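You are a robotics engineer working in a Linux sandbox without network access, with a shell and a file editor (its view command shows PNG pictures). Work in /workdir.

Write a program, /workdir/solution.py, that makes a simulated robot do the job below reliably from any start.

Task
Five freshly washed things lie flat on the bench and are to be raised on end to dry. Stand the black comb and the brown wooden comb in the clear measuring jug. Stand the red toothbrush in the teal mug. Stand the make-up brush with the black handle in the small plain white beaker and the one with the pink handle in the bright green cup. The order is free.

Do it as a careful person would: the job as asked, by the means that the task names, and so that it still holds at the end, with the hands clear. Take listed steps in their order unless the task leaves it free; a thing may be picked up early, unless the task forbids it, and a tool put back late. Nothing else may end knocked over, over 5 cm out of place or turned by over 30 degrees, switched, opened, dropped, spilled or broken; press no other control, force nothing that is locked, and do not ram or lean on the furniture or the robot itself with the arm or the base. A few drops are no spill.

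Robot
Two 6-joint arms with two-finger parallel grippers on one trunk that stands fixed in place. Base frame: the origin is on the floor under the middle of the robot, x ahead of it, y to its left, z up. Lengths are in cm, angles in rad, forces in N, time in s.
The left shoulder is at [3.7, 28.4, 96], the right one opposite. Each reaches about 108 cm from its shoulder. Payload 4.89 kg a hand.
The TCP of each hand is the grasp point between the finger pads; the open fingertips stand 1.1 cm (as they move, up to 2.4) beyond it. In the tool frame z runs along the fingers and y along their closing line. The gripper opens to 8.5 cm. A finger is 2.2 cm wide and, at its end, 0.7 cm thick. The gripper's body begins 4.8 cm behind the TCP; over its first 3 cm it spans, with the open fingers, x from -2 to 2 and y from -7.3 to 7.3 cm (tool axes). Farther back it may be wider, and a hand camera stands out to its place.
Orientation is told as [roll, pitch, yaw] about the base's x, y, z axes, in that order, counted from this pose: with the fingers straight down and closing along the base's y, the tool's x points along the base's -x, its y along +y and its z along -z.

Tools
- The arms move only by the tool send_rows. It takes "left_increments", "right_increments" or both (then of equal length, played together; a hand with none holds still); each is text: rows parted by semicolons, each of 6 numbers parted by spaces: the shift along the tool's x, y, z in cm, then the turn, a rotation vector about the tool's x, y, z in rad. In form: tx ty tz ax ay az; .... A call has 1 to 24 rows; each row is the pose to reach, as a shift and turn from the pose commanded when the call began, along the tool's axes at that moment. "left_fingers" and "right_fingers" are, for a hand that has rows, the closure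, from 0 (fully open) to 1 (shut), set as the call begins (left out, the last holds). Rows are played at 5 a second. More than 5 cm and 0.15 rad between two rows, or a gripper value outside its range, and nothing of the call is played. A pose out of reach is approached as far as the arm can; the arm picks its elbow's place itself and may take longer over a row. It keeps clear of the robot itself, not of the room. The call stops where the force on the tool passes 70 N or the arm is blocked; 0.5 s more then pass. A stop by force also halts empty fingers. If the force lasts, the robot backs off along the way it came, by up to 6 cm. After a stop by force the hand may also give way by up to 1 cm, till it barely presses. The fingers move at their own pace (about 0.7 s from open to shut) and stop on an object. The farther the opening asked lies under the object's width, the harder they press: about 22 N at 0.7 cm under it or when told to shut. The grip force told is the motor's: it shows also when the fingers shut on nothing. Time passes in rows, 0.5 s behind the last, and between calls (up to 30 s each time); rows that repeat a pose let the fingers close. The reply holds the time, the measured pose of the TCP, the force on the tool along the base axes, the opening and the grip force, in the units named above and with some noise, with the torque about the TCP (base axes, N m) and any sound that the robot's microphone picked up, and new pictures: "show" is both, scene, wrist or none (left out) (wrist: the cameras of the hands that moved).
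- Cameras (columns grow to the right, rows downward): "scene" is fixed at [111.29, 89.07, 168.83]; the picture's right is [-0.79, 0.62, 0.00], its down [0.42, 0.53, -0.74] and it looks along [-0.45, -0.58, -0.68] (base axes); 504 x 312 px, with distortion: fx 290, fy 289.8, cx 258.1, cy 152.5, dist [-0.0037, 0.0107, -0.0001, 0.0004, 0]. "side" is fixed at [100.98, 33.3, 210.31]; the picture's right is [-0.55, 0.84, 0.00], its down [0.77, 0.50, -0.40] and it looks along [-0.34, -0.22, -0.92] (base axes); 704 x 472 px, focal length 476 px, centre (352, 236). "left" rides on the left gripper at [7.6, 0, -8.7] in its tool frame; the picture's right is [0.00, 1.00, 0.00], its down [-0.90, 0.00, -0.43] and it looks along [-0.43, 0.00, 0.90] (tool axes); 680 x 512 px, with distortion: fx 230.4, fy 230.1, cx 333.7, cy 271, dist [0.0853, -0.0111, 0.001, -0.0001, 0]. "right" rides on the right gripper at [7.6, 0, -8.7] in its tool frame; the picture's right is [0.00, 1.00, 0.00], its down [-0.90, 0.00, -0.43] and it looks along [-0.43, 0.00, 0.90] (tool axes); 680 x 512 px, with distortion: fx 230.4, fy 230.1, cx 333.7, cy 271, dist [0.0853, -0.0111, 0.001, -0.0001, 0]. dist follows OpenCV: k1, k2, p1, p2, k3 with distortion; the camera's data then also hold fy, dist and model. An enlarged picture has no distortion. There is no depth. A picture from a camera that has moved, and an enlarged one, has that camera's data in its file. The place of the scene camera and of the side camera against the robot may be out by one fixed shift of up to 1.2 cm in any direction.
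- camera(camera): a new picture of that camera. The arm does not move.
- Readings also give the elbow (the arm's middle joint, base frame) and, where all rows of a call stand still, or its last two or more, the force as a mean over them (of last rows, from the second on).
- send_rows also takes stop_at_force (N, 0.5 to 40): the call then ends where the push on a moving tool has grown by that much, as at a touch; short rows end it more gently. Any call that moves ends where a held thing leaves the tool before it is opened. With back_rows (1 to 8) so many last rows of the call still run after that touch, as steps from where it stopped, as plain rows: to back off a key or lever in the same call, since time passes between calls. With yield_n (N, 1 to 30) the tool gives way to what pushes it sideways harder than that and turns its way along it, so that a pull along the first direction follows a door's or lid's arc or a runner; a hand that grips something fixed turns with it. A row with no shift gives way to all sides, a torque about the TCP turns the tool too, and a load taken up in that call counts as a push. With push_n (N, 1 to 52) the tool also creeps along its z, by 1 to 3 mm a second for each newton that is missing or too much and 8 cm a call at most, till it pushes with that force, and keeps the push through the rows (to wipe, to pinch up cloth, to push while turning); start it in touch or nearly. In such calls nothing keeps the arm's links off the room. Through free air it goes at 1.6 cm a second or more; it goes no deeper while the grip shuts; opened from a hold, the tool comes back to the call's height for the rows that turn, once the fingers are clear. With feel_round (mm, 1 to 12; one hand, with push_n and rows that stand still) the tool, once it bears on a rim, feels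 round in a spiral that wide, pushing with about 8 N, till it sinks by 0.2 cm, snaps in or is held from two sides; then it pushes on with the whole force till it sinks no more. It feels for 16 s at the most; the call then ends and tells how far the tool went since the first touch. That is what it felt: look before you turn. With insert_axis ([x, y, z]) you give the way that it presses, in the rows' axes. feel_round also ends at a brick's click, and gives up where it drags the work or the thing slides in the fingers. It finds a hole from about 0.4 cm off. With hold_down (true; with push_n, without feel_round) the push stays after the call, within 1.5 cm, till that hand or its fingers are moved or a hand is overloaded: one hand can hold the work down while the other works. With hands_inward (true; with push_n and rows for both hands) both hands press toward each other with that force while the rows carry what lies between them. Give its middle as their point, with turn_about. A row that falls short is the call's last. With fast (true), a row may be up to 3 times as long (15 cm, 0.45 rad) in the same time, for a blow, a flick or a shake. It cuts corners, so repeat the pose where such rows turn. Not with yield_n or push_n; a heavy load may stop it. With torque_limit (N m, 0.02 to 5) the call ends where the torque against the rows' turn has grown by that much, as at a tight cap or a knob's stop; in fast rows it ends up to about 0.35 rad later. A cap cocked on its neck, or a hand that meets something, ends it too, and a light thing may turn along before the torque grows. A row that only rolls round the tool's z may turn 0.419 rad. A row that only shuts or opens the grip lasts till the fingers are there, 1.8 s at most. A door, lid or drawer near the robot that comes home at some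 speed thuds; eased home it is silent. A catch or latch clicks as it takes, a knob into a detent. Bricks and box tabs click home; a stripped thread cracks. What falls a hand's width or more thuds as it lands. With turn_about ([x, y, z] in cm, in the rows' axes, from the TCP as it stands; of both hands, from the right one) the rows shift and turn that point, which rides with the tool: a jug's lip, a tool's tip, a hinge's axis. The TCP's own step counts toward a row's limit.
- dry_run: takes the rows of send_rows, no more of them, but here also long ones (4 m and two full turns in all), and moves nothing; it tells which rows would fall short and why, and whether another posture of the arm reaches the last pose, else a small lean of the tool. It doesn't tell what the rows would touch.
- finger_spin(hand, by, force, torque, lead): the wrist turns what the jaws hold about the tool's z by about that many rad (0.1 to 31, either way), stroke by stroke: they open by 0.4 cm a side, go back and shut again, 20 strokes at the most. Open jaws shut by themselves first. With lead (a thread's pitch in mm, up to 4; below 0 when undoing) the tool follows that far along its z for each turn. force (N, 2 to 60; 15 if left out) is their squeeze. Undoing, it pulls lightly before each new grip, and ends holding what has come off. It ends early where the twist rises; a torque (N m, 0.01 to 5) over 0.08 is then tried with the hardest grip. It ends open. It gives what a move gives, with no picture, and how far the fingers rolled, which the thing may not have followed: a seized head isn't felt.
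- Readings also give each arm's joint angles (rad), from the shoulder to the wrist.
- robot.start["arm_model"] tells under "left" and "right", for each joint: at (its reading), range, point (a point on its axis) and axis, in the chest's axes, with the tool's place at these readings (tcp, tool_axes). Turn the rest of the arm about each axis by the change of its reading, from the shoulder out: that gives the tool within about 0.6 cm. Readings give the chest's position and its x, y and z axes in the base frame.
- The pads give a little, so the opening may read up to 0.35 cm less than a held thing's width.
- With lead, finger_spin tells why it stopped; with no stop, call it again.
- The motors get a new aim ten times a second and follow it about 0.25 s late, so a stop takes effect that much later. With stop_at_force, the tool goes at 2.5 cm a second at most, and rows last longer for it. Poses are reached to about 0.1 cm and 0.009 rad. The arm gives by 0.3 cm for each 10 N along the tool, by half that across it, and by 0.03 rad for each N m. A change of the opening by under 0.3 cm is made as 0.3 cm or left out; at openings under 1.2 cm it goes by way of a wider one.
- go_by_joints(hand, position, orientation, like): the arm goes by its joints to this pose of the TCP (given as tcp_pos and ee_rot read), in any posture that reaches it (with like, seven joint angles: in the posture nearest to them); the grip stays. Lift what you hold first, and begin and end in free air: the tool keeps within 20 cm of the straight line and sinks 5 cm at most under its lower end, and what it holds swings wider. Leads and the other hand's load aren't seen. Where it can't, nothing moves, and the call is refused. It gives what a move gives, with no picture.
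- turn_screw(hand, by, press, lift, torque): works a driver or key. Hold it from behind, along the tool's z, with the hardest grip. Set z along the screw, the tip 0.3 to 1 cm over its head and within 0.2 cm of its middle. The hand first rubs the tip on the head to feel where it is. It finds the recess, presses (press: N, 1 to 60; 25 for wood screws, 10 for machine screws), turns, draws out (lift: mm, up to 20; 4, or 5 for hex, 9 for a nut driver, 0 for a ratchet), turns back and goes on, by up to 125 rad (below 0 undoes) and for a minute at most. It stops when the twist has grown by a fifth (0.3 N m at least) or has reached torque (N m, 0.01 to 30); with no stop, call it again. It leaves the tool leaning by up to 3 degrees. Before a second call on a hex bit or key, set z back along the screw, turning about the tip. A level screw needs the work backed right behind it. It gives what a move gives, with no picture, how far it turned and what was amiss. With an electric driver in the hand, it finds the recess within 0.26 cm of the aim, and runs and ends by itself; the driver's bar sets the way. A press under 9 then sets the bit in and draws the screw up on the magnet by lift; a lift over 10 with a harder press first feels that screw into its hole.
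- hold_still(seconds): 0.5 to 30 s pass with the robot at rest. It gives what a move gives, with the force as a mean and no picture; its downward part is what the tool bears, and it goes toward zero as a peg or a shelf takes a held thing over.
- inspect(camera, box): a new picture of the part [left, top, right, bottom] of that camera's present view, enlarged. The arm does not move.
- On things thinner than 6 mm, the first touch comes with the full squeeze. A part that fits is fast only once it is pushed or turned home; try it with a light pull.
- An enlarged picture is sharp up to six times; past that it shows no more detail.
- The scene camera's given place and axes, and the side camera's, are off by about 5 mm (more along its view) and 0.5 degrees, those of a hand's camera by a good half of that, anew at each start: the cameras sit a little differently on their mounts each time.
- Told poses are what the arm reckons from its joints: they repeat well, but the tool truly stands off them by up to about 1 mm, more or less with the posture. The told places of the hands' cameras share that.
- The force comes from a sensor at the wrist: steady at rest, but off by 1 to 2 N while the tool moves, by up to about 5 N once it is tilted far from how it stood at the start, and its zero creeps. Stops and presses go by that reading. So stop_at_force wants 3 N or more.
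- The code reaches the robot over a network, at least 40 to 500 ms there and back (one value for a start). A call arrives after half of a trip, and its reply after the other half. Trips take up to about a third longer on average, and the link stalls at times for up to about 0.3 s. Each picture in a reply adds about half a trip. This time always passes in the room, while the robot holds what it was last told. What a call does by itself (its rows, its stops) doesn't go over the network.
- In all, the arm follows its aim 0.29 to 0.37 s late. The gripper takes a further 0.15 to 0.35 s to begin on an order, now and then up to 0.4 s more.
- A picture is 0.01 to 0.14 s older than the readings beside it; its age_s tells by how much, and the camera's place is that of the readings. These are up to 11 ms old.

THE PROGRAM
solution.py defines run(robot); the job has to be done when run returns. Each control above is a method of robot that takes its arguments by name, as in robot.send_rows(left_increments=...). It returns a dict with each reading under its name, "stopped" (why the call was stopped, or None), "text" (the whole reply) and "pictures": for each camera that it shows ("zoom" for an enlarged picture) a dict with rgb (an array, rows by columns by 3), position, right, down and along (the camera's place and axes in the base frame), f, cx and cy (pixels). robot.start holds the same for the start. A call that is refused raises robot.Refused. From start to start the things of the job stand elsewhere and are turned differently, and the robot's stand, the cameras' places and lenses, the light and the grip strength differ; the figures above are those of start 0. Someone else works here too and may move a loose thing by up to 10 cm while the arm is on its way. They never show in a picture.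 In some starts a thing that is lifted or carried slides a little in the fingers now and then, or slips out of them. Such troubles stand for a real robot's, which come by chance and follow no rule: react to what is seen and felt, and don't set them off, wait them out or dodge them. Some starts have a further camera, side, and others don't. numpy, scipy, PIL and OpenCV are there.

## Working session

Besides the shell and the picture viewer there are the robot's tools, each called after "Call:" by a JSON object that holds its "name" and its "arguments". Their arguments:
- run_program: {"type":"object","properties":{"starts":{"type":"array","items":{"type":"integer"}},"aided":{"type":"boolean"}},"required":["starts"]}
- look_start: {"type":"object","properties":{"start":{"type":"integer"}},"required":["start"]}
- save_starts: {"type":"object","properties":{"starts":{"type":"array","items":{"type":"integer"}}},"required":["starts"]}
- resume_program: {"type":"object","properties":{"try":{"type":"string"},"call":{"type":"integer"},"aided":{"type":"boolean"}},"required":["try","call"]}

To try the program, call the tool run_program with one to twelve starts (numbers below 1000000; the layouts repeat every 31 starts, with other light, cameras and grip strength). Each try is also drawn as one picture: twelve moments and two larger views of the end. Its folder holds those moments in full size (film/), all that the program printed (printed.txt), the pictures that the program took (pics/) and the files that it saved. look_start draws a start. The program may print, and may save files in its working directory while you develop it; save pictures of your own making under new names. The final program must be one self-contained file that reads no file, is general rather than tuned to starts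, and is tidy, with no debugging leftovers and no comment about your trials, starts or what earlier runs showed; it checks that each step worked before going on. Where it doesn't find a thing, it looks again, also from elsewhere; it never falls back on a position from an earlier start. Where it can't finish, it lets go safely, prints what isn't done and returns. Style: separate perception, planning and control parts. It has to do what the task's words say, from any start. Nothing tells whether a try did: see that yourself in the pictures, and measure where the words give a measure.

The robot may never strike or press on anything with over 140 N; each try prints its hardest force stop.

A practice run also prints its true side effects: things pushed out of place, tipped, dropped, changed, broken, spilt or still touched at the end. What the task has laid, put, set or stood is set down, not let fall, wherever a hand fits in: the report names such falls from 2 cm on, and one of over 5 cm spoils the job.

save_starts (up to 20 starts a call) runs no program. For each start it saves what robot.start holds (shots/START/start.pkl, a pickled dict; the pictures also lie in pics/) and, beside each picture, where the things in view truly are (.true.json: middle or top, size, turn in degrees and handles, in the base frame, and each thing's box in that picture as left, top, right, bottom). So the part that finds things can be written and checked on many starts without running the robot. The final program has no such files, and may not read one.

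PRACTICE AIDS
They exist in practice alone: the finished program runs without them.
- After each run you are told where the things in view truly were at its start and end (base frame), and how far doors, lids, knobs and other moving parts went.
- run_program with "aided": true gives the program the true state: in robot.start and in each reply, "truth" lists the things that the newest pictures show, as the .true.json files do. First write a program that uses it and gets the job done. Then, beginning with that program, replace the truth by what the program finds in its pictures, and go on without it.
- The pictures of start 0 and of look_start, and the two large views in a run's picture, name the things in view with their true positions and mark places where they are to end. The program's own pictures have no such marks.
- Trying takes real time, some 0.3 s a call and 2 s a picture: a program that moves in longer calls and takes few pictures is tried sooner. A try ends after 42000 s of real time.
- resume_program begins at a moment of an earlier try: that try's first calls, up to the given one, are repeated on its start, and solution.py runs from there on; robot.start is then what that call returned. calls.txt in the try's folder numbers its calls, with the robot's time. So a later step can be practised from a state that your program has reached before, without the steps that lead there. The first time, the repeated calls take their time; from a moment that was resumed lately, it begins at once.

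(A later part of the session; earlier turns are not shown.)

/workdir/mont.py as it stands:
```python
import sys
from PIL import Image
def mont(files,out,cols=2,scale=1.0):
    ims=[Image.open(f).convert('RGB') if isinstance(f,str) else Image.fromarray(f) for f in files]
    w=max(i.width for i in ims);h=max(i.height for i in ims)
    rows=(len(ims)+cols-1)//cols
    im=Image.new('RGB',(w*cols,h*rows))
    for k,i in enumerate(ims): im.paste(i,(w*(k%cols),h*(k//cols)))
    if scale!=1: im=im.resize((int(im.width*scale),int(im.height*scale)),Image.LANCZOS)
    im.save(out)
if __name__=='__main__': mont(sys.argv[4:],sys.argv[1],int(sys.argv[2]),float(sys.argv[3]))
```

Call:
{"name": "run_program", "arguments": {"starts": [94,96,98,99,210], "aided": true}}

```text
start 94: the program ran to its end; ended at 1076 s after 325 calls; force stops 0; side effects: none; picture: runs/030_start94/film.png
truly, at the start (base frame, cm): toothbrush middle [83.5, -50.8, 86.7], turned 64.0 degrees; tooth mug top [85.1, -31.5, 86.5], turned -30.0 degrees; comb middle [83.9, 49.8, 86.2], turned -92.0 degrees; bench jug top [71.7, 16.0, 86.4], turned 163.0 degrees; comb middle [69.0, 41.0, 86.2], turned -60.0 degrees; make-up brush middle [91.3, -11.0, 87.0], turned -86.0 degrees; rinse beaker top [78.6, -4.4, 86.5], turned -144.0 degrees; make-up brush middle [96.2, -11.0, 87.0], turned -95.0 degrees; soda cup top [71.2, -29.2, 86.5], turned -101.0 degrees; bench jug middle [70.3, 16.4, 93.2], turned 163.0 degrees; weighing cup middle [71.2, -29.2, 89.8], turned -101.0 degrees; tooth mug middle [85.1, -31.5, 91.0], turned -30.0 degrees; rinsing beaker middle [78.6, -4.4, 90.0], turned -144.0 degrees
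truly, at the end (base frame, cm): toothbrush middle [85.3, -33.6, 94.8], turned -76.0 degrees; tooth mug top [85.2, -31.8, 86.5], turned -31.0 degrees; comb middle [71.4, 12.3, 95.5], turned 93.0 degrees; bench jug top [71.7, 15.9, 86.4], turned 163.0 degrees; comb middle [74.2, 20.0, 98.2], turned -119.0 degrees; make-up brush middle [86.3, -31.4, 93.5], turned 65.0 degrees; rinse beaker top [78.6, -4.4, 86.5], turned -144.0 degrees; make-up brush middle [72.9, -29.1, 92.7], turned 2.0 degrees; soda cup top [71.1, -29.2, 86.5], turned -101.0 degrees
truly, parts that move: ultraviolet steriliser box start button slides from 0 (shut) to 3 (open) mm: -0 at the start, -0 to -0 on the way, -0 at the end; brush washer pad turns from 0 (shut) to 360 (open) degrees: 0 at the start, 0 to 0 on the way, 0 at the end; brush washer switch slides from 0 (shut) to 18 (open) mm: 0 at the start, 0 to 0 on the way, 0 at the end; electric toothbrush power button slides from 0 (shut) to 3 (open) mm: -0 at the start, -0 to -0 on the way, -0 at the end; ultraviolet steriliser box lid turns from 0 (shut) to 100 (open) degrees: -0 at the start, -0 to -0 on the way, -0 at the end; wax warmer dial turns from 0 (shut) to 180 (open) degrees: 0 at the start, 0 to 0 on the way, 0 at the end; straightener arm turns from 0 (shut) to 9 (open) degrees: 9 at the start, 9 to 9 on the way, 9 at the end; nail lamp tray slides from 0 (shut) to 100 (open) mm: 0 at the start, 0 to 0 on the way, 0 at the end
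survey 86.0 [0.67, 0.7, 0.68, 0.5] [('black m', 0.73, 0), ('pink ma', 0.8, 0), ('red too', 0.84, 0), ('black c', 0.79, 0), ('brown c', 0.9, 0)]
  probe [ 75. -44.] 86.13
FAULT black m wrong
black m t-0.03
Setback: dropped on purpose. Looking at the bench again.
survey 86.13 [0.53, 0.7, 0.71, 0.49] [('pink ma', 0.79, 0), ('red too', 0.81, 0), ('black c', 0.76, 0), ('brown c', 0.89, 0)]
  fallen black make-up brush (0.4679662571191416, array([ 85.9, -30.5,  93.6]), array([0.26, 0.28, 0.92]))
black m
Setback: no hand can get at it well. Looking at the bench again.
survey 86.13 [0.52, 0.7, 0.71, 0.49] [('pink ma', 0.78, 0), ('red too', 0.8, 0), ('black c', 0.78, 0), ('brown c', 0.89, 0)]
  fallen black make-up brush (0.4286574662678787, array([ 85.9, -30.5,  93.5]), array([0.25, 0.29, 0.92]))
pink ma t-0.02 h0.83 0.3 v0.80 0.1 v0.74 0.1 st 0.62
  plan red toothbrush right [7.5 0.  0.  0. ] False 2
  plan red toothbrush right [13.    0.77  0.    0.  ] True 14
  watcher 14.1
red too t-0.01 t-0.02 h0.91 0.1 v0.73 0.2 v0.72 0.2 st 0.66
black c t-0.07 h0.50 1.3 h0.00 0.0 v0.36 0.2 v0.35 0.1 st 0.58
FAULT brown c rim
brown c t-0.09
Setback: dropped on purpose. Looking at the bench again.
survey 86.13 [0.48, 0.66, 0.7, 0.44] [('pink ma', 0.74, 1), ('red too', 0.5, 1), ('black c', 0.57, 1), ('brown c', 0.51, 0)]
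  fallen black make-up brush (0.442692438651708, array([103.9, -45.8,  93.3]), array([ 0.63,  0.58, -0.51]))
  fallen brown comb (0.8744771893694573, array([83.5, 27.7, 90. ]), array([0.77, 0.57, 0.3 ]))
  plan brown comb left [13.5   0.    0.    3.14] False 7
  crowded way left 6.2 9.0
  crowded way left 5.9 9.0
brown c t+3.28 t-0.09 h0.58 2.7 h0.67 0.1 v0.32 0.1 v0.31 0.1 st 0.58
  plan black make-up brush right [ 3.   -0.79 -0.21  3.14] False 12
black m
Setback: it is no longer where it was. Looking at the bench again.
survey 86.13 [0.46, 0.63, 0.7, 0.4] [('pink ma', 0.74, 1), ('red too', 0.52, 1), ('black c', 0.55, 1), ('brown c', 0.56, 1)]
  fallen black make-up brush (0.5117315056805793, array([80.2, -5.9, 94. ]), array([ 0.08, -0.13,  0.99]))
All five things are seen standing in their vessels.

start 96: the program ran to its end; ended at 3665 s after 1204 calls; force stops 0; side effects: power toothbrush tipped; power toothbrush was pushed out of place; picture: runs/030_start96/film.png
truly, at the start (base frame, cm): toothbrush middle [71.7, -58.2, 86.7], turned -174.0 degrees; tooth mug top [76.7, -39.5, 86.5], turned -24.0 degrees; comb middle [70.6, 57.3, 86.2], turned 88.0 degrees; bench jug top [61.1, 15.1, 86.4], turned 174.0 degrees; comb middle [59.5, 37.3, 86.2], turned -121.0 degrees; make-up brush middle [81.3, -11.0, 87.0], turned -86.0 degrees; rinse beaker top [56.7, -1.3, 86.5], turned -166.0 degrees; make-up brush middle [86.2, -11.0, 87.0], turned -95.0 degrees; soda cup top [73.7, -21.6, 86.5], turned 88.0 degrees; bench jug middle [59.6, 15.2, 93.2], turned 174.0 degrees; weighing cup middle [73.7, -21.6, 89.8], turned 88.0 degrees; rinsing beaker middle [56.7, -1.3, 90.0], turned -166.0 degrees; tooth mug middle [76.7, -39.5, 91.0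], turned -24.0 degrees; heated roller middle [85.0, -24.5, 89.0], turned -90.0 degrees; heated roller middle [85.0, -34.9, 89.0], turned -90.0 degrees; heated roller middle [86.2, -29.7, 89.0], turned -90.0 degrees
truly, at the end (base frame, cm): toothbrush middle [79.1, -39.0, 95.4], turned 0.0 degrees; tooth mug top [76.6, -39.5, 86.5], turned -23.0 degrees; comb middle [55.4, -0.9, 94.3], turned 85.0 degrees; bench jug top [61.1, 15.1, 86.4], turned 174.0 degrees; comb middle [62.5, 13.2, 96.4], turned 126.0 degrees; make-up brush middle [57.5, -2.8, 93.2], turned -33.0 degrees; rinse beaker top [56.6, -1.4, 86.5], turned -165.0 degrees; make-up brush middle [76.4, -21.1, 93.9], turned 6.0 degrees; soda cup top [73.7, -21.6, 86.5], turned 88.0 degrees; tooth mug middle [76.6, -39.5, 91.0], turned -23.0 degrees; gel nail swatch middle [82.0, 53.8, 86.5], turned -96.0 degrees
truly, parts that move: ultraviolet steriliser box start button slides from 0 (shut) to 3 (open) mm: -0 at the start, -0 to -0 on the way, -0 at the end; electric toothbrush power button slides from 0 (shut) to 3 (open) mm: -0 at the start, -0 to -0 on the way, -0 at the end; brush washer pad turns from 0 (shut) to 360 (open) degrees: 0 at the start, 0 to 0 on the way, 0 at the end; brush washer switch slides from 0 (shut) to 18 (open) mm: 0 at the start, 0 to 0 on the way, 0 at the end; ultraviolet steriliser box lid turns from 0 (shut) to 100 (open) degrees: -0 at the start, -0 to -0 on the way, -0 at the end; nail lamp timer button slides from 0 (shut) to 3 (open) mm: -0 at the start, -0 to -0 on the way, -0 at the end; wax warmer dial turns from 0 (shut) to 180 (open) degrees: 0 at the start, 0 to 0 on the way, 0 at the end; roller heater switch slides from 0 (shut) to 18 (open) mm: 0 at the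 start, 0 to 0 on the way, 0 at the end
k: no hand can get at it well. Looking at the bench again.
survey 86.01 [0.67, 0.69, 0.41, 0.49] [('pink ma', 0.49, 1), ('red too', 0.63, 0), ('black c', 0.58, 0), ('brown c', 0.86, 1)]
  fallen black make-up brush False
  fallen black comb False
  sight 0.67 0.1
red too t+0.00
Setback: it slipped out of the fingers. Looking at the bench again.
survey 86.01 [0.68, 0.73, 0.41, 0.52] [('pink ma', 0.5, 1), ('red too', 0.61, 0), ('black c', 0.57, 0), ('brown c', 0.87, 1)]
  fallen black make-up brush False
  fallen red toothbrush (0.6544373624743698, array([ 74. , -58.6,  86.5]), array([ 0.07, -1.  ,  0.  ]))
  fallen black comb False
  sight 0.7 0.2
  sight 0.67 0.2
red too t-0.05
Setback: it slipped out of the fingers. Looking at the bench again.
survey 86.01 [0.68, 0.74, 0.4, 0.53] [('pink ma', 0.5, 1), ('red too', 0.61, 0), ('black c', 0.57, 0), ('brown c', 0.87, 1)]
  fallen black make-up brush False
  fallen red toothbrush (0.6668442235406112, array([ 74.1, -58.5,  86.5]), array([ 0.08, -1.  ,  0.  ]))
  fallen black comb False
black c
Setback: no hand can get at it well. Looking at the bench again.
survey 86.01 [0.68, 0.7, 0.42, 0.5] [('pink ma', 0.5, 1), ('red too', 0.63, 0), ('black c', 0.55, 0), ('brown c', 0.86, 1)]
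  fallen black make-up brush False
  fallen black comb False
black c
Setback: no hand can get at it well. Looking at the bench again.
survey 86.01 [0.67, 0.7, 0.4, 0.5] [('pink ma', 0.5, 1), ('red too', 0.62, 0), ('black c', 0.55, 0), ('brown c', 0.87, 1)]
  fallen black make-up brush False
  fallen red toothbrush (0.6741775809587599, array([ 74.1, -58.5,  86.5]), array([ 0.08, -1.  ,  0.  ]))
  fallen black comb (0.49594003252376534, array([ 77.4, -88.2,  91.5]), array([-0.7 ,  0.71, -0.06]))
  sight 0.69 0.2
  sight 0.65 0.3
red too t-0.01 h0.53 0.3 v0.76 0.0 v0.77 0.1 st 0.42
black c
Setback: it is no longer where it was. Looking at the bench again.
survey 86.01 [0.64, 0.73, 0.42, 0.51] [('pink ma', 0.51, 1), ('red too', 0.49, 1), ('black c', 0.55, 0), ('brown c', 0.87, 1)]
  fallen black make-up brush False
  fallen black comb False
black c
Setback: no hand can get at it well. Looking at the bench again.
survey 86.01 [0.62, 0.7, 0.42, 0.5] [('pink ma', 0.5, 1), ('red too', 0.46, 1), ('black c', 0.56, 0), ('brown c', 0.86, 1)]
  fallen black make-up brush False
  fallen black comb False
Not done: the black make-up brush is not seen standing in the white beaker.
Not done: the black comb is not seen standing in the clear measuring jug.

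start 98: the program ran to its end; ended at 207 s after 66 calls; force stops 0; side effects: none; picture: runs/030_start98/film.png
truly, at the start (base frame, cm): toothbrush middle [69.5, -59.1, 86.7], turned -58.0 degrees; tooth mug top [62.0, -35.0, 86.5], turned 154.0 degrees; comb middle [75.1, 48.0, 86.2], turned 61.0 degrees; bench jug top [67.8, 13.7, 86.4], turned -15.0 degrees; comb middle [69.2, 28.8, 86.2], turned 161.0 degrees; make-up brush middle [86.3, -16.0, 87.0], turned -86.0 degrees; rinse beaker top [62.1, -3.5, 86.5], turned 65.0 degrees; make-up brush middle [91.2, -16.0, 87.0], turned -95.0 degrees; soda cup top [64.8, -18.2, 86.5], turned -35.0 degrees; tooth mug middle [62.0, -35.0, 91.0], turned 154.0 degrees; weighing cup middle [64.8, -18.2, 89.8], turned -35.0 degrees; bench jug middle [69.2, 13.3, 93.2], turned -15.0 degrees; rinsing beaker middle [62.1, -3.5, 90.0], turned 65.0 degrees; ultraviolet steriliser box start button middle [87.8, 15.9, 91.2], slid to -0.0 (shut 0.0, open 0.3); ultraviolet steriliser box lid middle [89.9, 29.0, 91.7], turned to -0.0 degrees (shut 0.0, open 100.0); heated roller middle [90.0, -29.5, 89.0], turned -90.0 degrees
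truly, at the end (base frame, cm): toothbrush middle [69.5, -59.1, 86.7], turned -58.0 degrees; tooth mug top [62.0, -35.0, 86.5], turned 154.0 degrees; comb middle [75.1, 48.0, 86.2], turned 61.0 degrees; bench jug top [67.8, 13.7, 86.4], turned -15.0 degrees; comb middle [69.2, 28.8, 86.2], turned 161.0 degrees; make-up brush middle [63.7, -2.5, 93.9], turned 32.0 degrees; rinse beaker top [62.1, -3.5, 86.5], turned 65.0 degrees; make-up brush middle [79.1, -16.0, 87.0], turned -91.0 degrees; soda cup top [64.8, -18.2, 86.5], turned -35.0 degrees; tooth mug middle [62.0, -35.0, 91.0], turned 154.0 degrees
truly, parts that move: ultraviolet steriliser box start button slides from 0 (shut) to 3 (open) mm: -0 at the start, -0 to -0 on the way, -0 at the end; ultraviolet steriliser box lid turns from 0 (shut) to 100 (open) degrees: -0 at the start, -0 to -0 on the way, -0 at the end; brush washer pad turns from 0 (shut) to 360 (open) degrees: 0 at the start, 0 to 0 on the way, 0 at the end; brush washer switch slides from 0 (shut) to 18 (open) mm: 0 at the start, 0 to 0 on the way, 0 at the end; nail lamp timer button slides from 0 (shut) to 3 (open) mm: -0 at the start, -0 to -0 on the way, -0 at the end; roller heater switch slides from 0 (shut) to 18 (open) mm: 0 at the start, 0 to 0 on the way, 0 at the end; wax warmer dial turns from 0 (shut) to 180 (open) degrees: 0 at the start, 0 to 0 on the way, 0 at the end
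survey 86.0 [0.71, 0.72, 0.63, 0.55] [('black m', 0.8, 0), ('pink ma', 0.83, 0), ('red too', 0.88, 0), ('black c', 0.74, 0), ('brown c', 0.85, 0)]
  probe [ 81. -41.] 85.99
black m t-0.04 h0.82 0.5 v0.74 0.2 v0.73 0.2 st 0.69
FAULT pink ma wrong
Traceback (most recent call last):
  File "solution.py", line 1993, in run
    job.work()
    ~~~~~~~~^^
  File "solution.py", line 1972, in work
    self.stand(kind)
    ~~~~~~~~~~^^^^^^
  File "solution.py", line 1934, in stand
    self.insert()
    ~~~~~~~~~~~^^
  File "solution.py", line 2041, in insert
    over=goal.tool(load,goal.entry)
         ^^^^^^^^^
AttributeError: 'NoneType' object has no attribute 'tool'
The work was broken off: AttributeError("'NoneType' object has no attribute 'tool'").
Not done: the pink make-up brush is not seen standing in the bright green cup.
Not done: the red toothbrush is not seen standing in the teal mug.
Not done: the black comb is not seen standing in the clear measuring jug.
Not done: the brown comb is not seen standing in the clear measuring jug.

start 99: the program ran to its end; ended at 798 s after 261 calls; force stops 0; side effects: none; picture: runs/030_start99/film.png
truly, at the start (base frame, cm): toothbrush middle [60.9, -37.3, 86.7], turned 84.0 degrees; tooth mug top [71.4, -32.9, 86.5], turned -53.0 degrees; comb middle [72.3, 64.3, 86.2], turned -149.0 degrees; bench jug top [70.2, 18.2, 86.4], turned -98.0 degrees; comb middle [67.9, 43.9, 86.2], turned -86.0 degrees; make-up brush middle [86.3, -6.0, 87.0], turned -86.0 degrees; rinse beaker top [77.6, 1.0, 86.5], turned -178.0 degrees; make-up brush middle [91.2, -6.0, 87.0], turned -95.0 degrees; soda cup top [73.6, -11.9, 86.5], turned 69.0 degrees; bench jug middle [70.0, 16.8, 93.2], turned -98.0 degrees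; weighing cup middle [73.6, -11.9, 89.8], turned 69.0 degrees; tooth mug middle [71.4, -32.9, 91.0], turned -53.0 degrees; ultraviolet steriliser box start button middle [87.8, 25.9, 91.2], slid to -0.0 (shut 0.0, open 0.3); rinsing beaker middle [77.6, 1.0, 90.0], turned -178.0 degrees; ultraviolet steriliser box lid middle [89.9, 39.0, 91.7], turned to -0.0 degrees (shut 0.0, open 100.0); ultraviolet steriliser box middle [90.0, 36.6, 88.5], turned -90.0 degrees
truly, at the end (base frame, cm): toothbrush middle [73.7, -32.9, 95.5], turned -1.0 degrees; tooth mug top [71.4, -32.9, 86.5], turned -53.0 degrees; comb middle [74.3, 17.1, 95.8], turned 164.0 degrees; bench jug top [70.2, 18.2, 86.4], turned -98.0 degrees; comb middle [69.0, 13.6, 98.2], turned 74.0 degrees; make-up brush middle [79.4, 1.9, 93.3], turned 30.0 degrees; rinse beaker top [77.6, 1.2, 86.5], turned -180.0 degrees; make-up brush middle [76.9, -11.3, 93.9], turned 20.0 degrees; soda cup top [73.8, -11.9, 86.5], turned 69.0 degrees; tooth mug middle [71.4, -32.9, 91.0], turned -53.0 degrees
truly, parts that move: ultraviolet steriliser box start button slides from 0 (shut) to 3 (open) mm: -0 at the start, -0 to -0 on the way, -0 at the end; ultraviolet steriliser box lid turns from 0 (shut) to 100 (open) degrees: -0 at the start, -0 to -0 on the way, -0 at the end; electric toothbrush power button slides from 0 (shut) to 3 (open) mm: -0 at the start, -0 to -0 on the way, -0 at the end; brush washer switch slides from 0 (shut) to 18 (open) mm: 0 at the start, 0 to 0 on the way, 0 at the end; brush washer pad turns from 0 (shut) to 360 (open) degrees: 0 at the start, 0 to 0 on the way, 0 at the end; straightener arm turns from 0 (shut) to 9 (open) degrees: 9 at the start, 9 to 9 on the way, 9 at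 the end; wax warmer dial turns from 0 (shut) to 180 (open) degrees: 0 at the start, 0 to 0 on the way, 0 at the end; ultrasonic cleaner start button slides from 0 (shut) to 3 (open) mm: -0 at the start, -0 to -0 on the way, -0 at the end
survey 86.0 [0.67, 0.74, 0.57, 0.49] [('black m', 0.75, 0), ('pink ma', 0.81, 0), ('red too', 0.89, 0), ('black c', 0.87, 0), ('brown c', 0.88, 0)]
  probe [ 81. -44.] 85.95
FAULT black m rim
black m t-0.04
Setback: dropped on purpose. Looking at the bench again.
survey 85.95 [0.67, 0.73, 0.55, 0.49] [('black m', 0.74, 0), ('pink ma', 0.8, 0), ('red too', 0.88, 0), ('black c', 0.88, 0), ('brown c', 0.88, 0)]
  plan black make-up brush left [ 9.9   0.21 -0.21  0.  ] True 15
  crowded way left 5.0 9.0
black m t+0.11 h0.78 0.4 v0.57 0.3 v0.49 0.2 st 0.60
FAULT pink ma moved
  vessel moved [3.7 4.8 0. ] 0.7544303637468122
pink ma t+0.36 h0.84 0.5 v0.69 6.0 h0.84 0.4 v0.75 0.3 v0.75 0.4 st 0.69
red too t+0.01 h0.67 0.1 v0.70 0.1 v0.74 0.1 st 0.56
FAULT black c mid
black c t+0.17
Setback: dropped on purpose. Looking at the bench again.
survey 85.95 [0.6, 0.64, 0.5, 0.47] [('black m', 0.66, 1), ('pink ma', 0.47, 1), ('red too', 0.73, 1), ('black c', 0.78, 0), ('brown c', 0.86, 0)]
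  plan black comb left [12.   -0.26  0.    3.14] False 3
  sight 0.64 0.0
black c t+0.14 t+0.18 h0.79 0.4 v0.37 0.1 v0.29 0.1 st 0.64
brown c t+0.16 h0.89 0.3 v0.40 0.1 v0.33 0.1 st 0.76
survey 85.95 [0.61, 0.64, 0.49, 0.41] [('black m', 0.66, 1), ('pink ma', 0.43, 1), ('red too', 0.72, 1), ('black c', 0.57, 1), ('brown c', 0.74, 1)]
All five things are seen standing in their vessels.

start 210: the program ran to its end; ended at 592 s after 221 calls; force stops 0; side effects: none; picture: runs/030_start210/film.png
truly, at the start (base frame, cm): toothbrush middle [75.7, -48.7, 86.7], turned 20.0 degrees; tooth mug top [69.6, -32.0, 86.5], turned 130.0 degrees; comb middle [82.3, 47.7, 86.2], turned 118.0 degrees; bench jug top [79.0, 15.0, 86.4], turned 90.0 degrees; comb middle [69.0, 38.0, 86.2], turned -90.0 degrees; make-up brush middle [91.3, -11.0, 87.0], turned -86.0 degrees; rinse beaker top [65.9, 3.8, 86.5], turned -82.0 degrees; make-up brush middle [96.2, -11.0, 87.0], turned -95.0 degrees; soda cup top [69.6, -12.5, 86.5], turned 39.0 degrees; weighing cup middle [69.6, -12.5, 89.8], turned 39.0 degrees; tooth mug middle [69.6, -32.0, 91.0], turned 130.0 degrees; rinsing beaker middle [65.9, 3.8, 90.0], turned -82.0 degrees; bench jug middle [79.0, 16.4, 93.2], turned 90.0 degrees
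truly, at the end (base frame, cm): toothbrush middle [71.9, -31.9, 95.5], turned 0.0 degrees; tooth mug top [69.6, -32.0, 86.5], turned 130.0 degrees; comb middle [83.2, 15.0, 95.8], turned 178.0 degrees; bench jug top [79.0, 15.0, 86.4], turned 90.0 degrees; comb middle [79.0, 9.8, 98.1], turned 90.0 degrees; make-up brush middle [67.2, 5.2, 93.9], turned 41.0 degrees; rinse beaker top [65.9, 3.8, 86.5], turned -82.0 degrees; make-up brush middle [71.8, -11.8, 93.1], turned 20.0 degrees; soda cup top [69.6, -12.5, 86.5], turned 39.0 degrees; tooth mug middle [69.6, -32.0, 91.0], turned 130.0 degrees
truly, parts that move: ultraviolet steriliser box start button slides from 0 (shut) to 3 (open) mm: -0 at the start, -0 to -0 on the way, -0 at the end; electric toothbrush power button slides from 0 (shut) to 3 (open) mm: -0 at the start, -0 to -0 on the way, -0 at the end; ultraviolet steriliser box lid turns from 0 (shut) to 100 (open) degrees: -0 at the start, -0 to -0 on the way, -0 at the end; brush washer switch slides from 0 (shut) to 18 (open) mm: 0 at the start, 0 to 0 on the way, 0 at the end; brush washer pad turns from 0 (shut) to 360 (open) degrees: 0 at the start, 0 to 0 on the way, 0 at the end; straightener arm turns from 0 (shut) to 9 (open) degrees: 9 at the start, 9 to 9 on the way, 9 at the end; roller heater switch slides from 0 (shut) to 18 (open) mm: 0 at the start, 0 to 0 on the way, 0 at the end; wax warmer dial turns from 0 (shut) to 180 (open) degrees: 0 at the start, 0 to 0 on the way, 0 at the end
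survey 86.25 [0.65, 0.73, 0.63, 0.47] [('black m', 0.74, 0), ('pink ma', 0.77, 0), ('red too', 0.78, 0), ('black c', 0.71, 0), ('brown c', 0.89, 0)]
  probe [ 90. -47.] 86.02
black m t-0.06 h0.82 0.9 v0.68 0.3 v0.69 0.3 st 0.66
pink ma t-0.03 h0.90 0.3 v0.77 0.1 v0.79 0.0 st 0.62
red too t-0.01
Setback: it slipped out of the fingers. Looking at the bench again.
survey 86.02 [0.67, 0.61, 0.52, 0.45] [('black m', 0.49, 1), ('pink ma', 0.65, 1), ('red too', 0.83, 0), ('black c', 0.73, 0), ('brown c', 0.87, 0)]
red too t-0.01 h0.62 1.2 h0.60 0.0 v0.80 0.1 v0.78 0.1 st 0.49
  plan black comb left [7.5 0.  0.  0. ] False 2
black c t+0.02 t+0.06 h0.63 1.6 h0.61 0.1 v0.43 0.2 v0.46 0.2 st 0.60
brown c t+0.06 h0.93 1.4 h0.91 0.1 v0.30 0.1 v0.34 0.1 st 0.63
survey 86.02 [0.61, 0.62, 0.5, 0.39] [('black m', 0.49, 1), ('pink ma', 0.64, 1), ('red too', 0.71, 1), ('black c', 0.47, 1), ('brown c', 0.54, 1)]
All five things are seen standing in their vessels.
```

```bash
cd /workdir; cut -c1-170 runs/030_start96/printed.txt | head -90; cat lg.py; cat t22.py; cat devlog.py
```

```text
survey 86.0 [0.69, 0.78, 0.52, 0.62] [('black m', 0.75, 0), ('pink ma', 0.83, 0), ('red too', 0.88, 0), ('black c', 0.86, 0), ('brown c', 0.94, 0)]
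  probe [ 60. -41.] 86.01
black m t-0.07 h0.65 0.3 v0.67 0.1 v0.67 0.0 st 0.61
pink ma t-0.02 h0.84 0.3 v0.75 0.1 v0.79 0.1 st 0.60
FAULT red too rim
red too t-0.02
Setback: dropped on purpose. Looking at the bench again.
survey 86.01 [0.69, 0.73, 0.45, 0.61] [('black m', 0.62, 1), ('pink ma', 0.5, 1), ('black c', 0.86, 0), ('brown c', 0.94, 0)]
  fallen red toothbrush (0.5711328834839867, array([ 89.7, -37.8,  86.8]), array([ 1.  , -0.04, -0.  ]))
red too
Setback: no hand can get at it well. Looking at the bench again.
survey 86.01 [0.68, 0.72, 0.45, 0.61] [('black m', 0.64, 1), ('pink ma', 0.51, 1), ('black c', 0.86, 0), ('brown c', 0.94, 0)]
  fallen red toothbrush (0.5990332844649187, array([ 89.7, -37.8,  86.8]), array([ 1.  , -0.04, -0.01]))
FAULT black c rim
black c t+0.03
Setback: dropped on purpose. Looking at the bench again.
survey 86.01 [0.69, 0.74, 0.42, 0.61] [('pink ma', 0.49, 1), ('black c', 0.55, 0), ('brown c', 0.94, 0)]
  fallen black make-up brush (0.43862783124797, array([ 75.8, -19.5,  86.9]), array([0.34, 0.94, 0.02]))
  fallen red toothbrush (0.6006529189420328, array([ 89.6, -37.8,  86.8]), array([ 1.  , -0.04, -0.01]))
  fallen black comb False
black m
Setback: it is no longer where it was. Looking at the bench again.
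survey 86.01 [0.69, 0.74, 0.43, 0.62] [('pink ma', 0.5, 1), ('black c', 0.55, 0), ('brown c', 0.94, 0)]
  fallen black make-up brush False
  fallen red toothbrush (0.6079136801760883, array([ 89.7, -37.8,  86.8]), array([ 1.  , -0.04, -0.01]))
  fallen black comb False
black c
Setback: no hand can get at it well. Looking at the bench again.
survey 86.01 [0.68, 0.74, 0.43, 0.61] [('pink ma', 0.51, 1), ('black c', 0.54, 0), ('brown c', 0.94, 0)]
  fallen black make-up brush (0.4088260366615264, array([ 99.8, -63.4,  93.4]), array([ 0.25, -0.32,  0.91]))
  fallen red toothbrush (0.6065403806018198, array([ 89.6, -37.8,  86.9]), array([ 1.  , -0.04, -0.02]))
  fallen black comb False
brown c t+0.03 h0.84 0.1 v0.31 0.2 v0.33 0.2 st 0.83
  plan red toothbrush right [13.5  -0.26  0.    0.  ] False 31
  sight 0.6 0.2
  sight 0.58 0.5
red too t+0.42 t+0.39
Setback: no hand can get at it well. Looking at the bench again.
survey 86.01 [0.69, 0.73, 0.42, 0.52] [('pink ma', 0.51, 1), ('black c', 0.55, 0), ('brown c', 0.87, 1)]
  fallen black make-up brush False
  fallen red toothbrush (0.5979063298418257, array([ 89.6, -37.8,  86.8]), array([ 1.  , -0.04, -0.01]))
  fallen black comb False
  plan red toothbrush right [13.5  -0.26  0.    0.  ] False 30
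  sight 0.63 0.1
  sight 0.6 0.2
red too t+0.34
Setback: the white beaker has been moved. Looking at the bench again.
survey 86.01 [0.69, 0.74, 0.4, 0.53] [('pink ma', 0.51, 1), ('red too', 0.64, 0), ('black c', 0.58, 0), ('brown c', 0.87, 1)]
  fallen black make-up brush False
  fallen black comb False
  plan black comb right [15.    0.26  0.    3.14] False 27
black c
Setback: it is no longer where it was. Looking at the bench again.
survey 86.01 [0.67, 0.69, 0.39, 0.5] [('pink ma', 0.49, 1), ('red too', 0.64, 0), ('black c', 0.56, 0), ('brown c', 0.85, 1)]
  fallen black make-up brush False
  fallen black comb False
black c
Setback: no hand can get at it well. Looking at the bench again.
survey 86.01 [0.67, 0.69, 0.41, 0.49] [('pink ma', 0.49, 1), ('red too', 0.63, 0), ('black c', 0.58, 0), ('brown c', 0.86, 1)]
  fallen black make-up brush False
  fallen black comb False
  sight 0.67 0.1
red too t+0.00
Setback: it slipped out of the fingers. Looking at the bench again.
survey 86.01 [0.68, 0.73, 0.41, 0.52] [('pink ma', 0.5, 1), ('red too', 0.61, 0), ('black c', 0.57, 0), ('brown c', 0.87, 1)]
  fallen black make-up brush False
  fallen red toothbrush (0.6544373624743698, array([ 74. , -58.6,  86.5]), array([ 0.07, -1.  ,  0.  ]))
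  fallen black comb False
  sight 0.7 0.2
  sight 0.67 0.2
red too t-0.05
Setback: it slipped out of the fingers. Looking at the bench again.
survey 86.01 [0.68, 0.74, 0.4, 0.53] [('pink ma', 0.5, 1), ('red too', 0.61, 0), ('black c', 0.57, 0), ('brown c', 0.87, 1)]
  fallen black make-up brush False
  fallen red toothbrush (0.6668442235406112, array([ 74.1, -58.5,  86.5]), array([ 0.08, -1.  ,  0.  ]))
  fallen black comb False
black c
Setback: no hand can get at it well. Looking at the bench again.
survey 86.01 [0.68, 0.7, 0.42, 0.5] [('pink ma', 0.5, 1), ('red too', 0.63, 0), ('black c', 0.55, 0), ('brown c', 0.86, 1)]
  fallen black make-up brush False
  fallen black comb False
black c
Setback: no hand can get at it well. Looking at the bench again.
survey 86.01 [0.67, 0.7, 0.4, 0.5] [('pink ma', 0.5, 1), ('red too', 0.62, 0), ('black c', 0.55, 0), ('brown c', 0.87, 1)]
  fallen black make-up brush False
  fallen red toothbrush (0.6741775809587599, array([ 74.1, -58.5,  86.5]), array([ 0.08, -1.  ,  0.  ]))
  fallen black comb (0.49594003252376534, array([ 77.4, -88.2,  91.5]), array([-0.7 ,  0.71, -0.06]))
  sight 0.69 0.2
  sight 0.65 0.3
red too t-0.01 h0.53 0.3 v0.76 0.0 v0.77 0.1 st 0.42
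import pickle,glob,cv2,numpy as np,sys,time
from mont import mont
for f in('p0_base','p1_models','p2_perception','p3_planning'): exec(open(f'/workdir/src/{f}.py').read())
KN={k.name:k for k in THINGS+VESSELS}
def logof(d):
    log=pickle.load(open(d+'/log2.pkl','rb'))
    for r in log:
        for p in r['pictures'].values(): p['rgb']=cv2.imdecode(p['rgb'],cv2.IMREAD_COLOR)
    return log
def notes(log,*tags): return [(r,t,n) for r in log for t,n in r.get('notes',[]) if not tags or t in tags]
def mounts(log):
    return {h:camera_mount([r for r in log if h in r['pictures'] and r[h+'_grip_width']>8.4][:6],h) for h in HANDS}
def thing_of(d): return Thing(**{**d,'kind':KN[d['kind']]})
def vessel_of(d):
    d=dict(d)
    if 'handle' in d: h=d.pop('handle'); d['handles']=(h,) if 'jug' in d['kind'] else ()
    return Vessel(**{**d,'kind':KN[d['kind']]})
def tves(x): return Vessel(TV[x['name']],np.r_[x['top'][:2],86.0],(np.radians(x['yaw']),) if 'jug' in x['name'] else ())
def true_thing(r,kind,near=None):
    nm={'comb':'comb','brush':'make-up brush','toothbrush':'toothbrush'}[kind.name.split()[-1]]
    c=[x for x in r.get('truth',[]) if x['name']==nm and 'size' in x and abs(x['size'][0]-kind.length)<1.5]
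    if near is not None: c.sort(key=lambda x:np.linalg.norm(x['centre']-near))
    return c[0] if c else None
def load_of(d): return Load(**{**d,'kind':KN[d['kind']]})
def tpose(x,kind):
    yaw=np.radians(x['yaw'])+(np.pi if kind.flat else 0); t=np.radians(x.get('tilt',0))
    return x['centre'],yaw,t
def draw(img,view,th,col,s=1,off=(0,0)):
    x=np.linspace(0,th.kind.length,30); lo,hi=th.kind.edges(x)
    rows=np.c_[np.r_[x,x[::-1]],np.r_[np.ones(30),-np.ones(30)],np.zeros(60),np.zeros(60)]
    P=pattern_points(th.kind,rows,th.pose[None],view.eye)[0]; u,v=view.pixels(P)
    cv2.polylines(img,[np.round(np.c_[(u+.5-off[0])*s-.5,(v+.5-off[1])*s-.5]).astype(np.int32)],True,col,1,cv2.LINE_AA)
def crop(r,h,view,pt,half=90,s=3,masked=True):
    rgb=r['pictures'][h]['rgb'].copy()
    if masked: rgb[view.open<128]=(rgb[view.open<128]*0.7+[0,0,70]).astype(np.uint8)
    u,v=view.pixels(pt[None]); u=int(np.clip(u[0],half,680-half)); v=int(np.clip(v[0],half,512-half))
    return cv2.resize(rgb[v-half:v+half,u-half:u+half],None,fx=s,fy=s,interpolation=cv2.INTER_CUBIC),(u-half,v-half)
def views_of(r,m,arms,hands=HANDS):
    vs=[View(r,h,m[h]) for h in hands]
    for v,h in zip(vs,hands):
        o=HANDS[1-HANDS.index(h)]; v.mask(body_spheres(arms[o],tool_pose(r,o),r[o+'_grip_width']),0.2)
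    return vs
def true_axis(x,kind):
    yaw=np.radians(x['yaw'])+(np.pi if kind.flat else 0); t=np.radians(x.get('tilt',0))
    return heading(yaw)*np.cos(t)+UP*np.sin(t)
def foot_err(th,x):
    if not x: return -1
    a=true_axis(x,th.kind); b=a*[-1,-1,1]
    return min(np.linalg.norm(th.point(0)-(np.array(x['centre'])-q*th.kind.length/2)) for q in ((a,b) if th.kind.flat else (a,)))
def sheet(ims,cols=4,out='v.png'):
    rows=[np.hstack(ims[j:j+cols]+[ims[0]*0]*(cols-len(ims[j:j+cols]))) for j in range(0,len(ims),cols)]
    cv2.imwrite(out,np.vstack(rows)[...,::-1])
TV={'bench jug':JUG,'rinse beaker':BEAKER,'tooth mug':MUG,'soda cup':CUP}
def first_survey(d):
    """views of the first sweep, true vessels"""
    if glob.glob(d+'/log2.pkl'): log=logof(d)
    else: log=pickle.load(open(d+'/log.pkl','rb'))
    m=mounts(log); sw=[i for i,r in enumerate(log) if len(r['pictures'])==2 and i][:5]
    if 'truth' not in log[0]:
        lay=int(d.split('start')[1])%31; tr=[x for f in glob.glob(f'/workdir/shots/{lay}/pics/*.true.json') for x in (lambda j:j if isinstance(j,list) else j.get('things',[]))(__import__('json').load(open(f)))]
    else: tr=[x for r in log[:sw[-1]+1] for x in r['truth']]
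    ves={TV[x['name']]:tves(x) for x in tr if 'top' in x and x['name'] in TV}
    return [View(log[j],h,m[h]) for j in sw for h in HANDS],ves,[(log[j],h) for j in sw for h in HANDS]
def scene_of(d):
    s=Scene(d['height'],d['outline'],{KN[k]:vessel_of(v) for k,v in d['vessels'].items()},{KN[k]:thing_of(v) for k,v in d['things'].items()}); s.room=np.full((2,2,2),9.); return s
exec(open('/workdir/lg.py').read())
# calls of one hand in a range: pose, pad height, width, force, truth of a kind
log=pickle.load(open(sys.argv[1]+'/log2.pkl','rb')); h=sys.argv[2]; k=[k for k in THINGS if k.name.startswith(sys.argv[3])][0]
for i in range(int(sys.argv[4]),int(sys.argv[5])):
    r=log[i]; T=tool_pose(r,h); x=true_thing(r,k,T[:3,3]); w=r[h+'_grip_width']
    print(i,round(r['time']),np.round(T[:3,3],1),np.round(r[h+'_ee_rot'],2),'pad %.2f'%lowest_pad(T,min(w,8.5)),'w',w,'F',r[h+'_ft_force'],(r['stopped'] or '')[:30] or '',{a:b for a,b in r['call'][1].items() if a!='show'} or '',(x['centre'],x['yaw'],x['tilt']) if x and r['pictures'] else '',[t for t,n in r.get('notes',[])] or '')
# appended to the development build: records the replies, and strips the truth from what the program sees
import pickle as _pickle
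_LOG=[]
def _plain(v):
    if isinstance(v,(ThingKind,VesselKind)): return v.name
    if isinstance(v,(Thing,Vessel,Scene,Load)): return {k:_plain(x) for k,x in v.__dict__.items() if k not in('room','put')}
    if isinstance(v,dict): return {_plain(k):_plain(x) for k,x in v.items()}
    return v
def note(tag,**kw): _LOG[-1].setdefault('notes',[]).append((tag,_plain(kw)))
class _Spy:
    def __init__(s,r): s.r=r; s.start=r.start; s.Refused=r.Refused; _LOG.append(dict(r.start))
    def __getattr__(s,n):
        def f(**kw):
            out=getattr(s.r,n)(**kw); rec=dict(out); rec['call']=(n,{k:v for k,v in kw.items() if 'increments' not in k}); _LOG.append(rec); return out
        return f
_run=run
def run(robot):
    try: _run(_Spy(robot))
    finally:
        import cv2
        for r in _LOG:
            r['pictures']={k:{**p,'rgb':cv2.imencode('.png',p['rgb'])[1]} for k,p in (r.get('pictures') or {}).items() if k in('left','right','zoom')}
        _pickle.dump(_LOG,open('log2.pkl','wb'))
```

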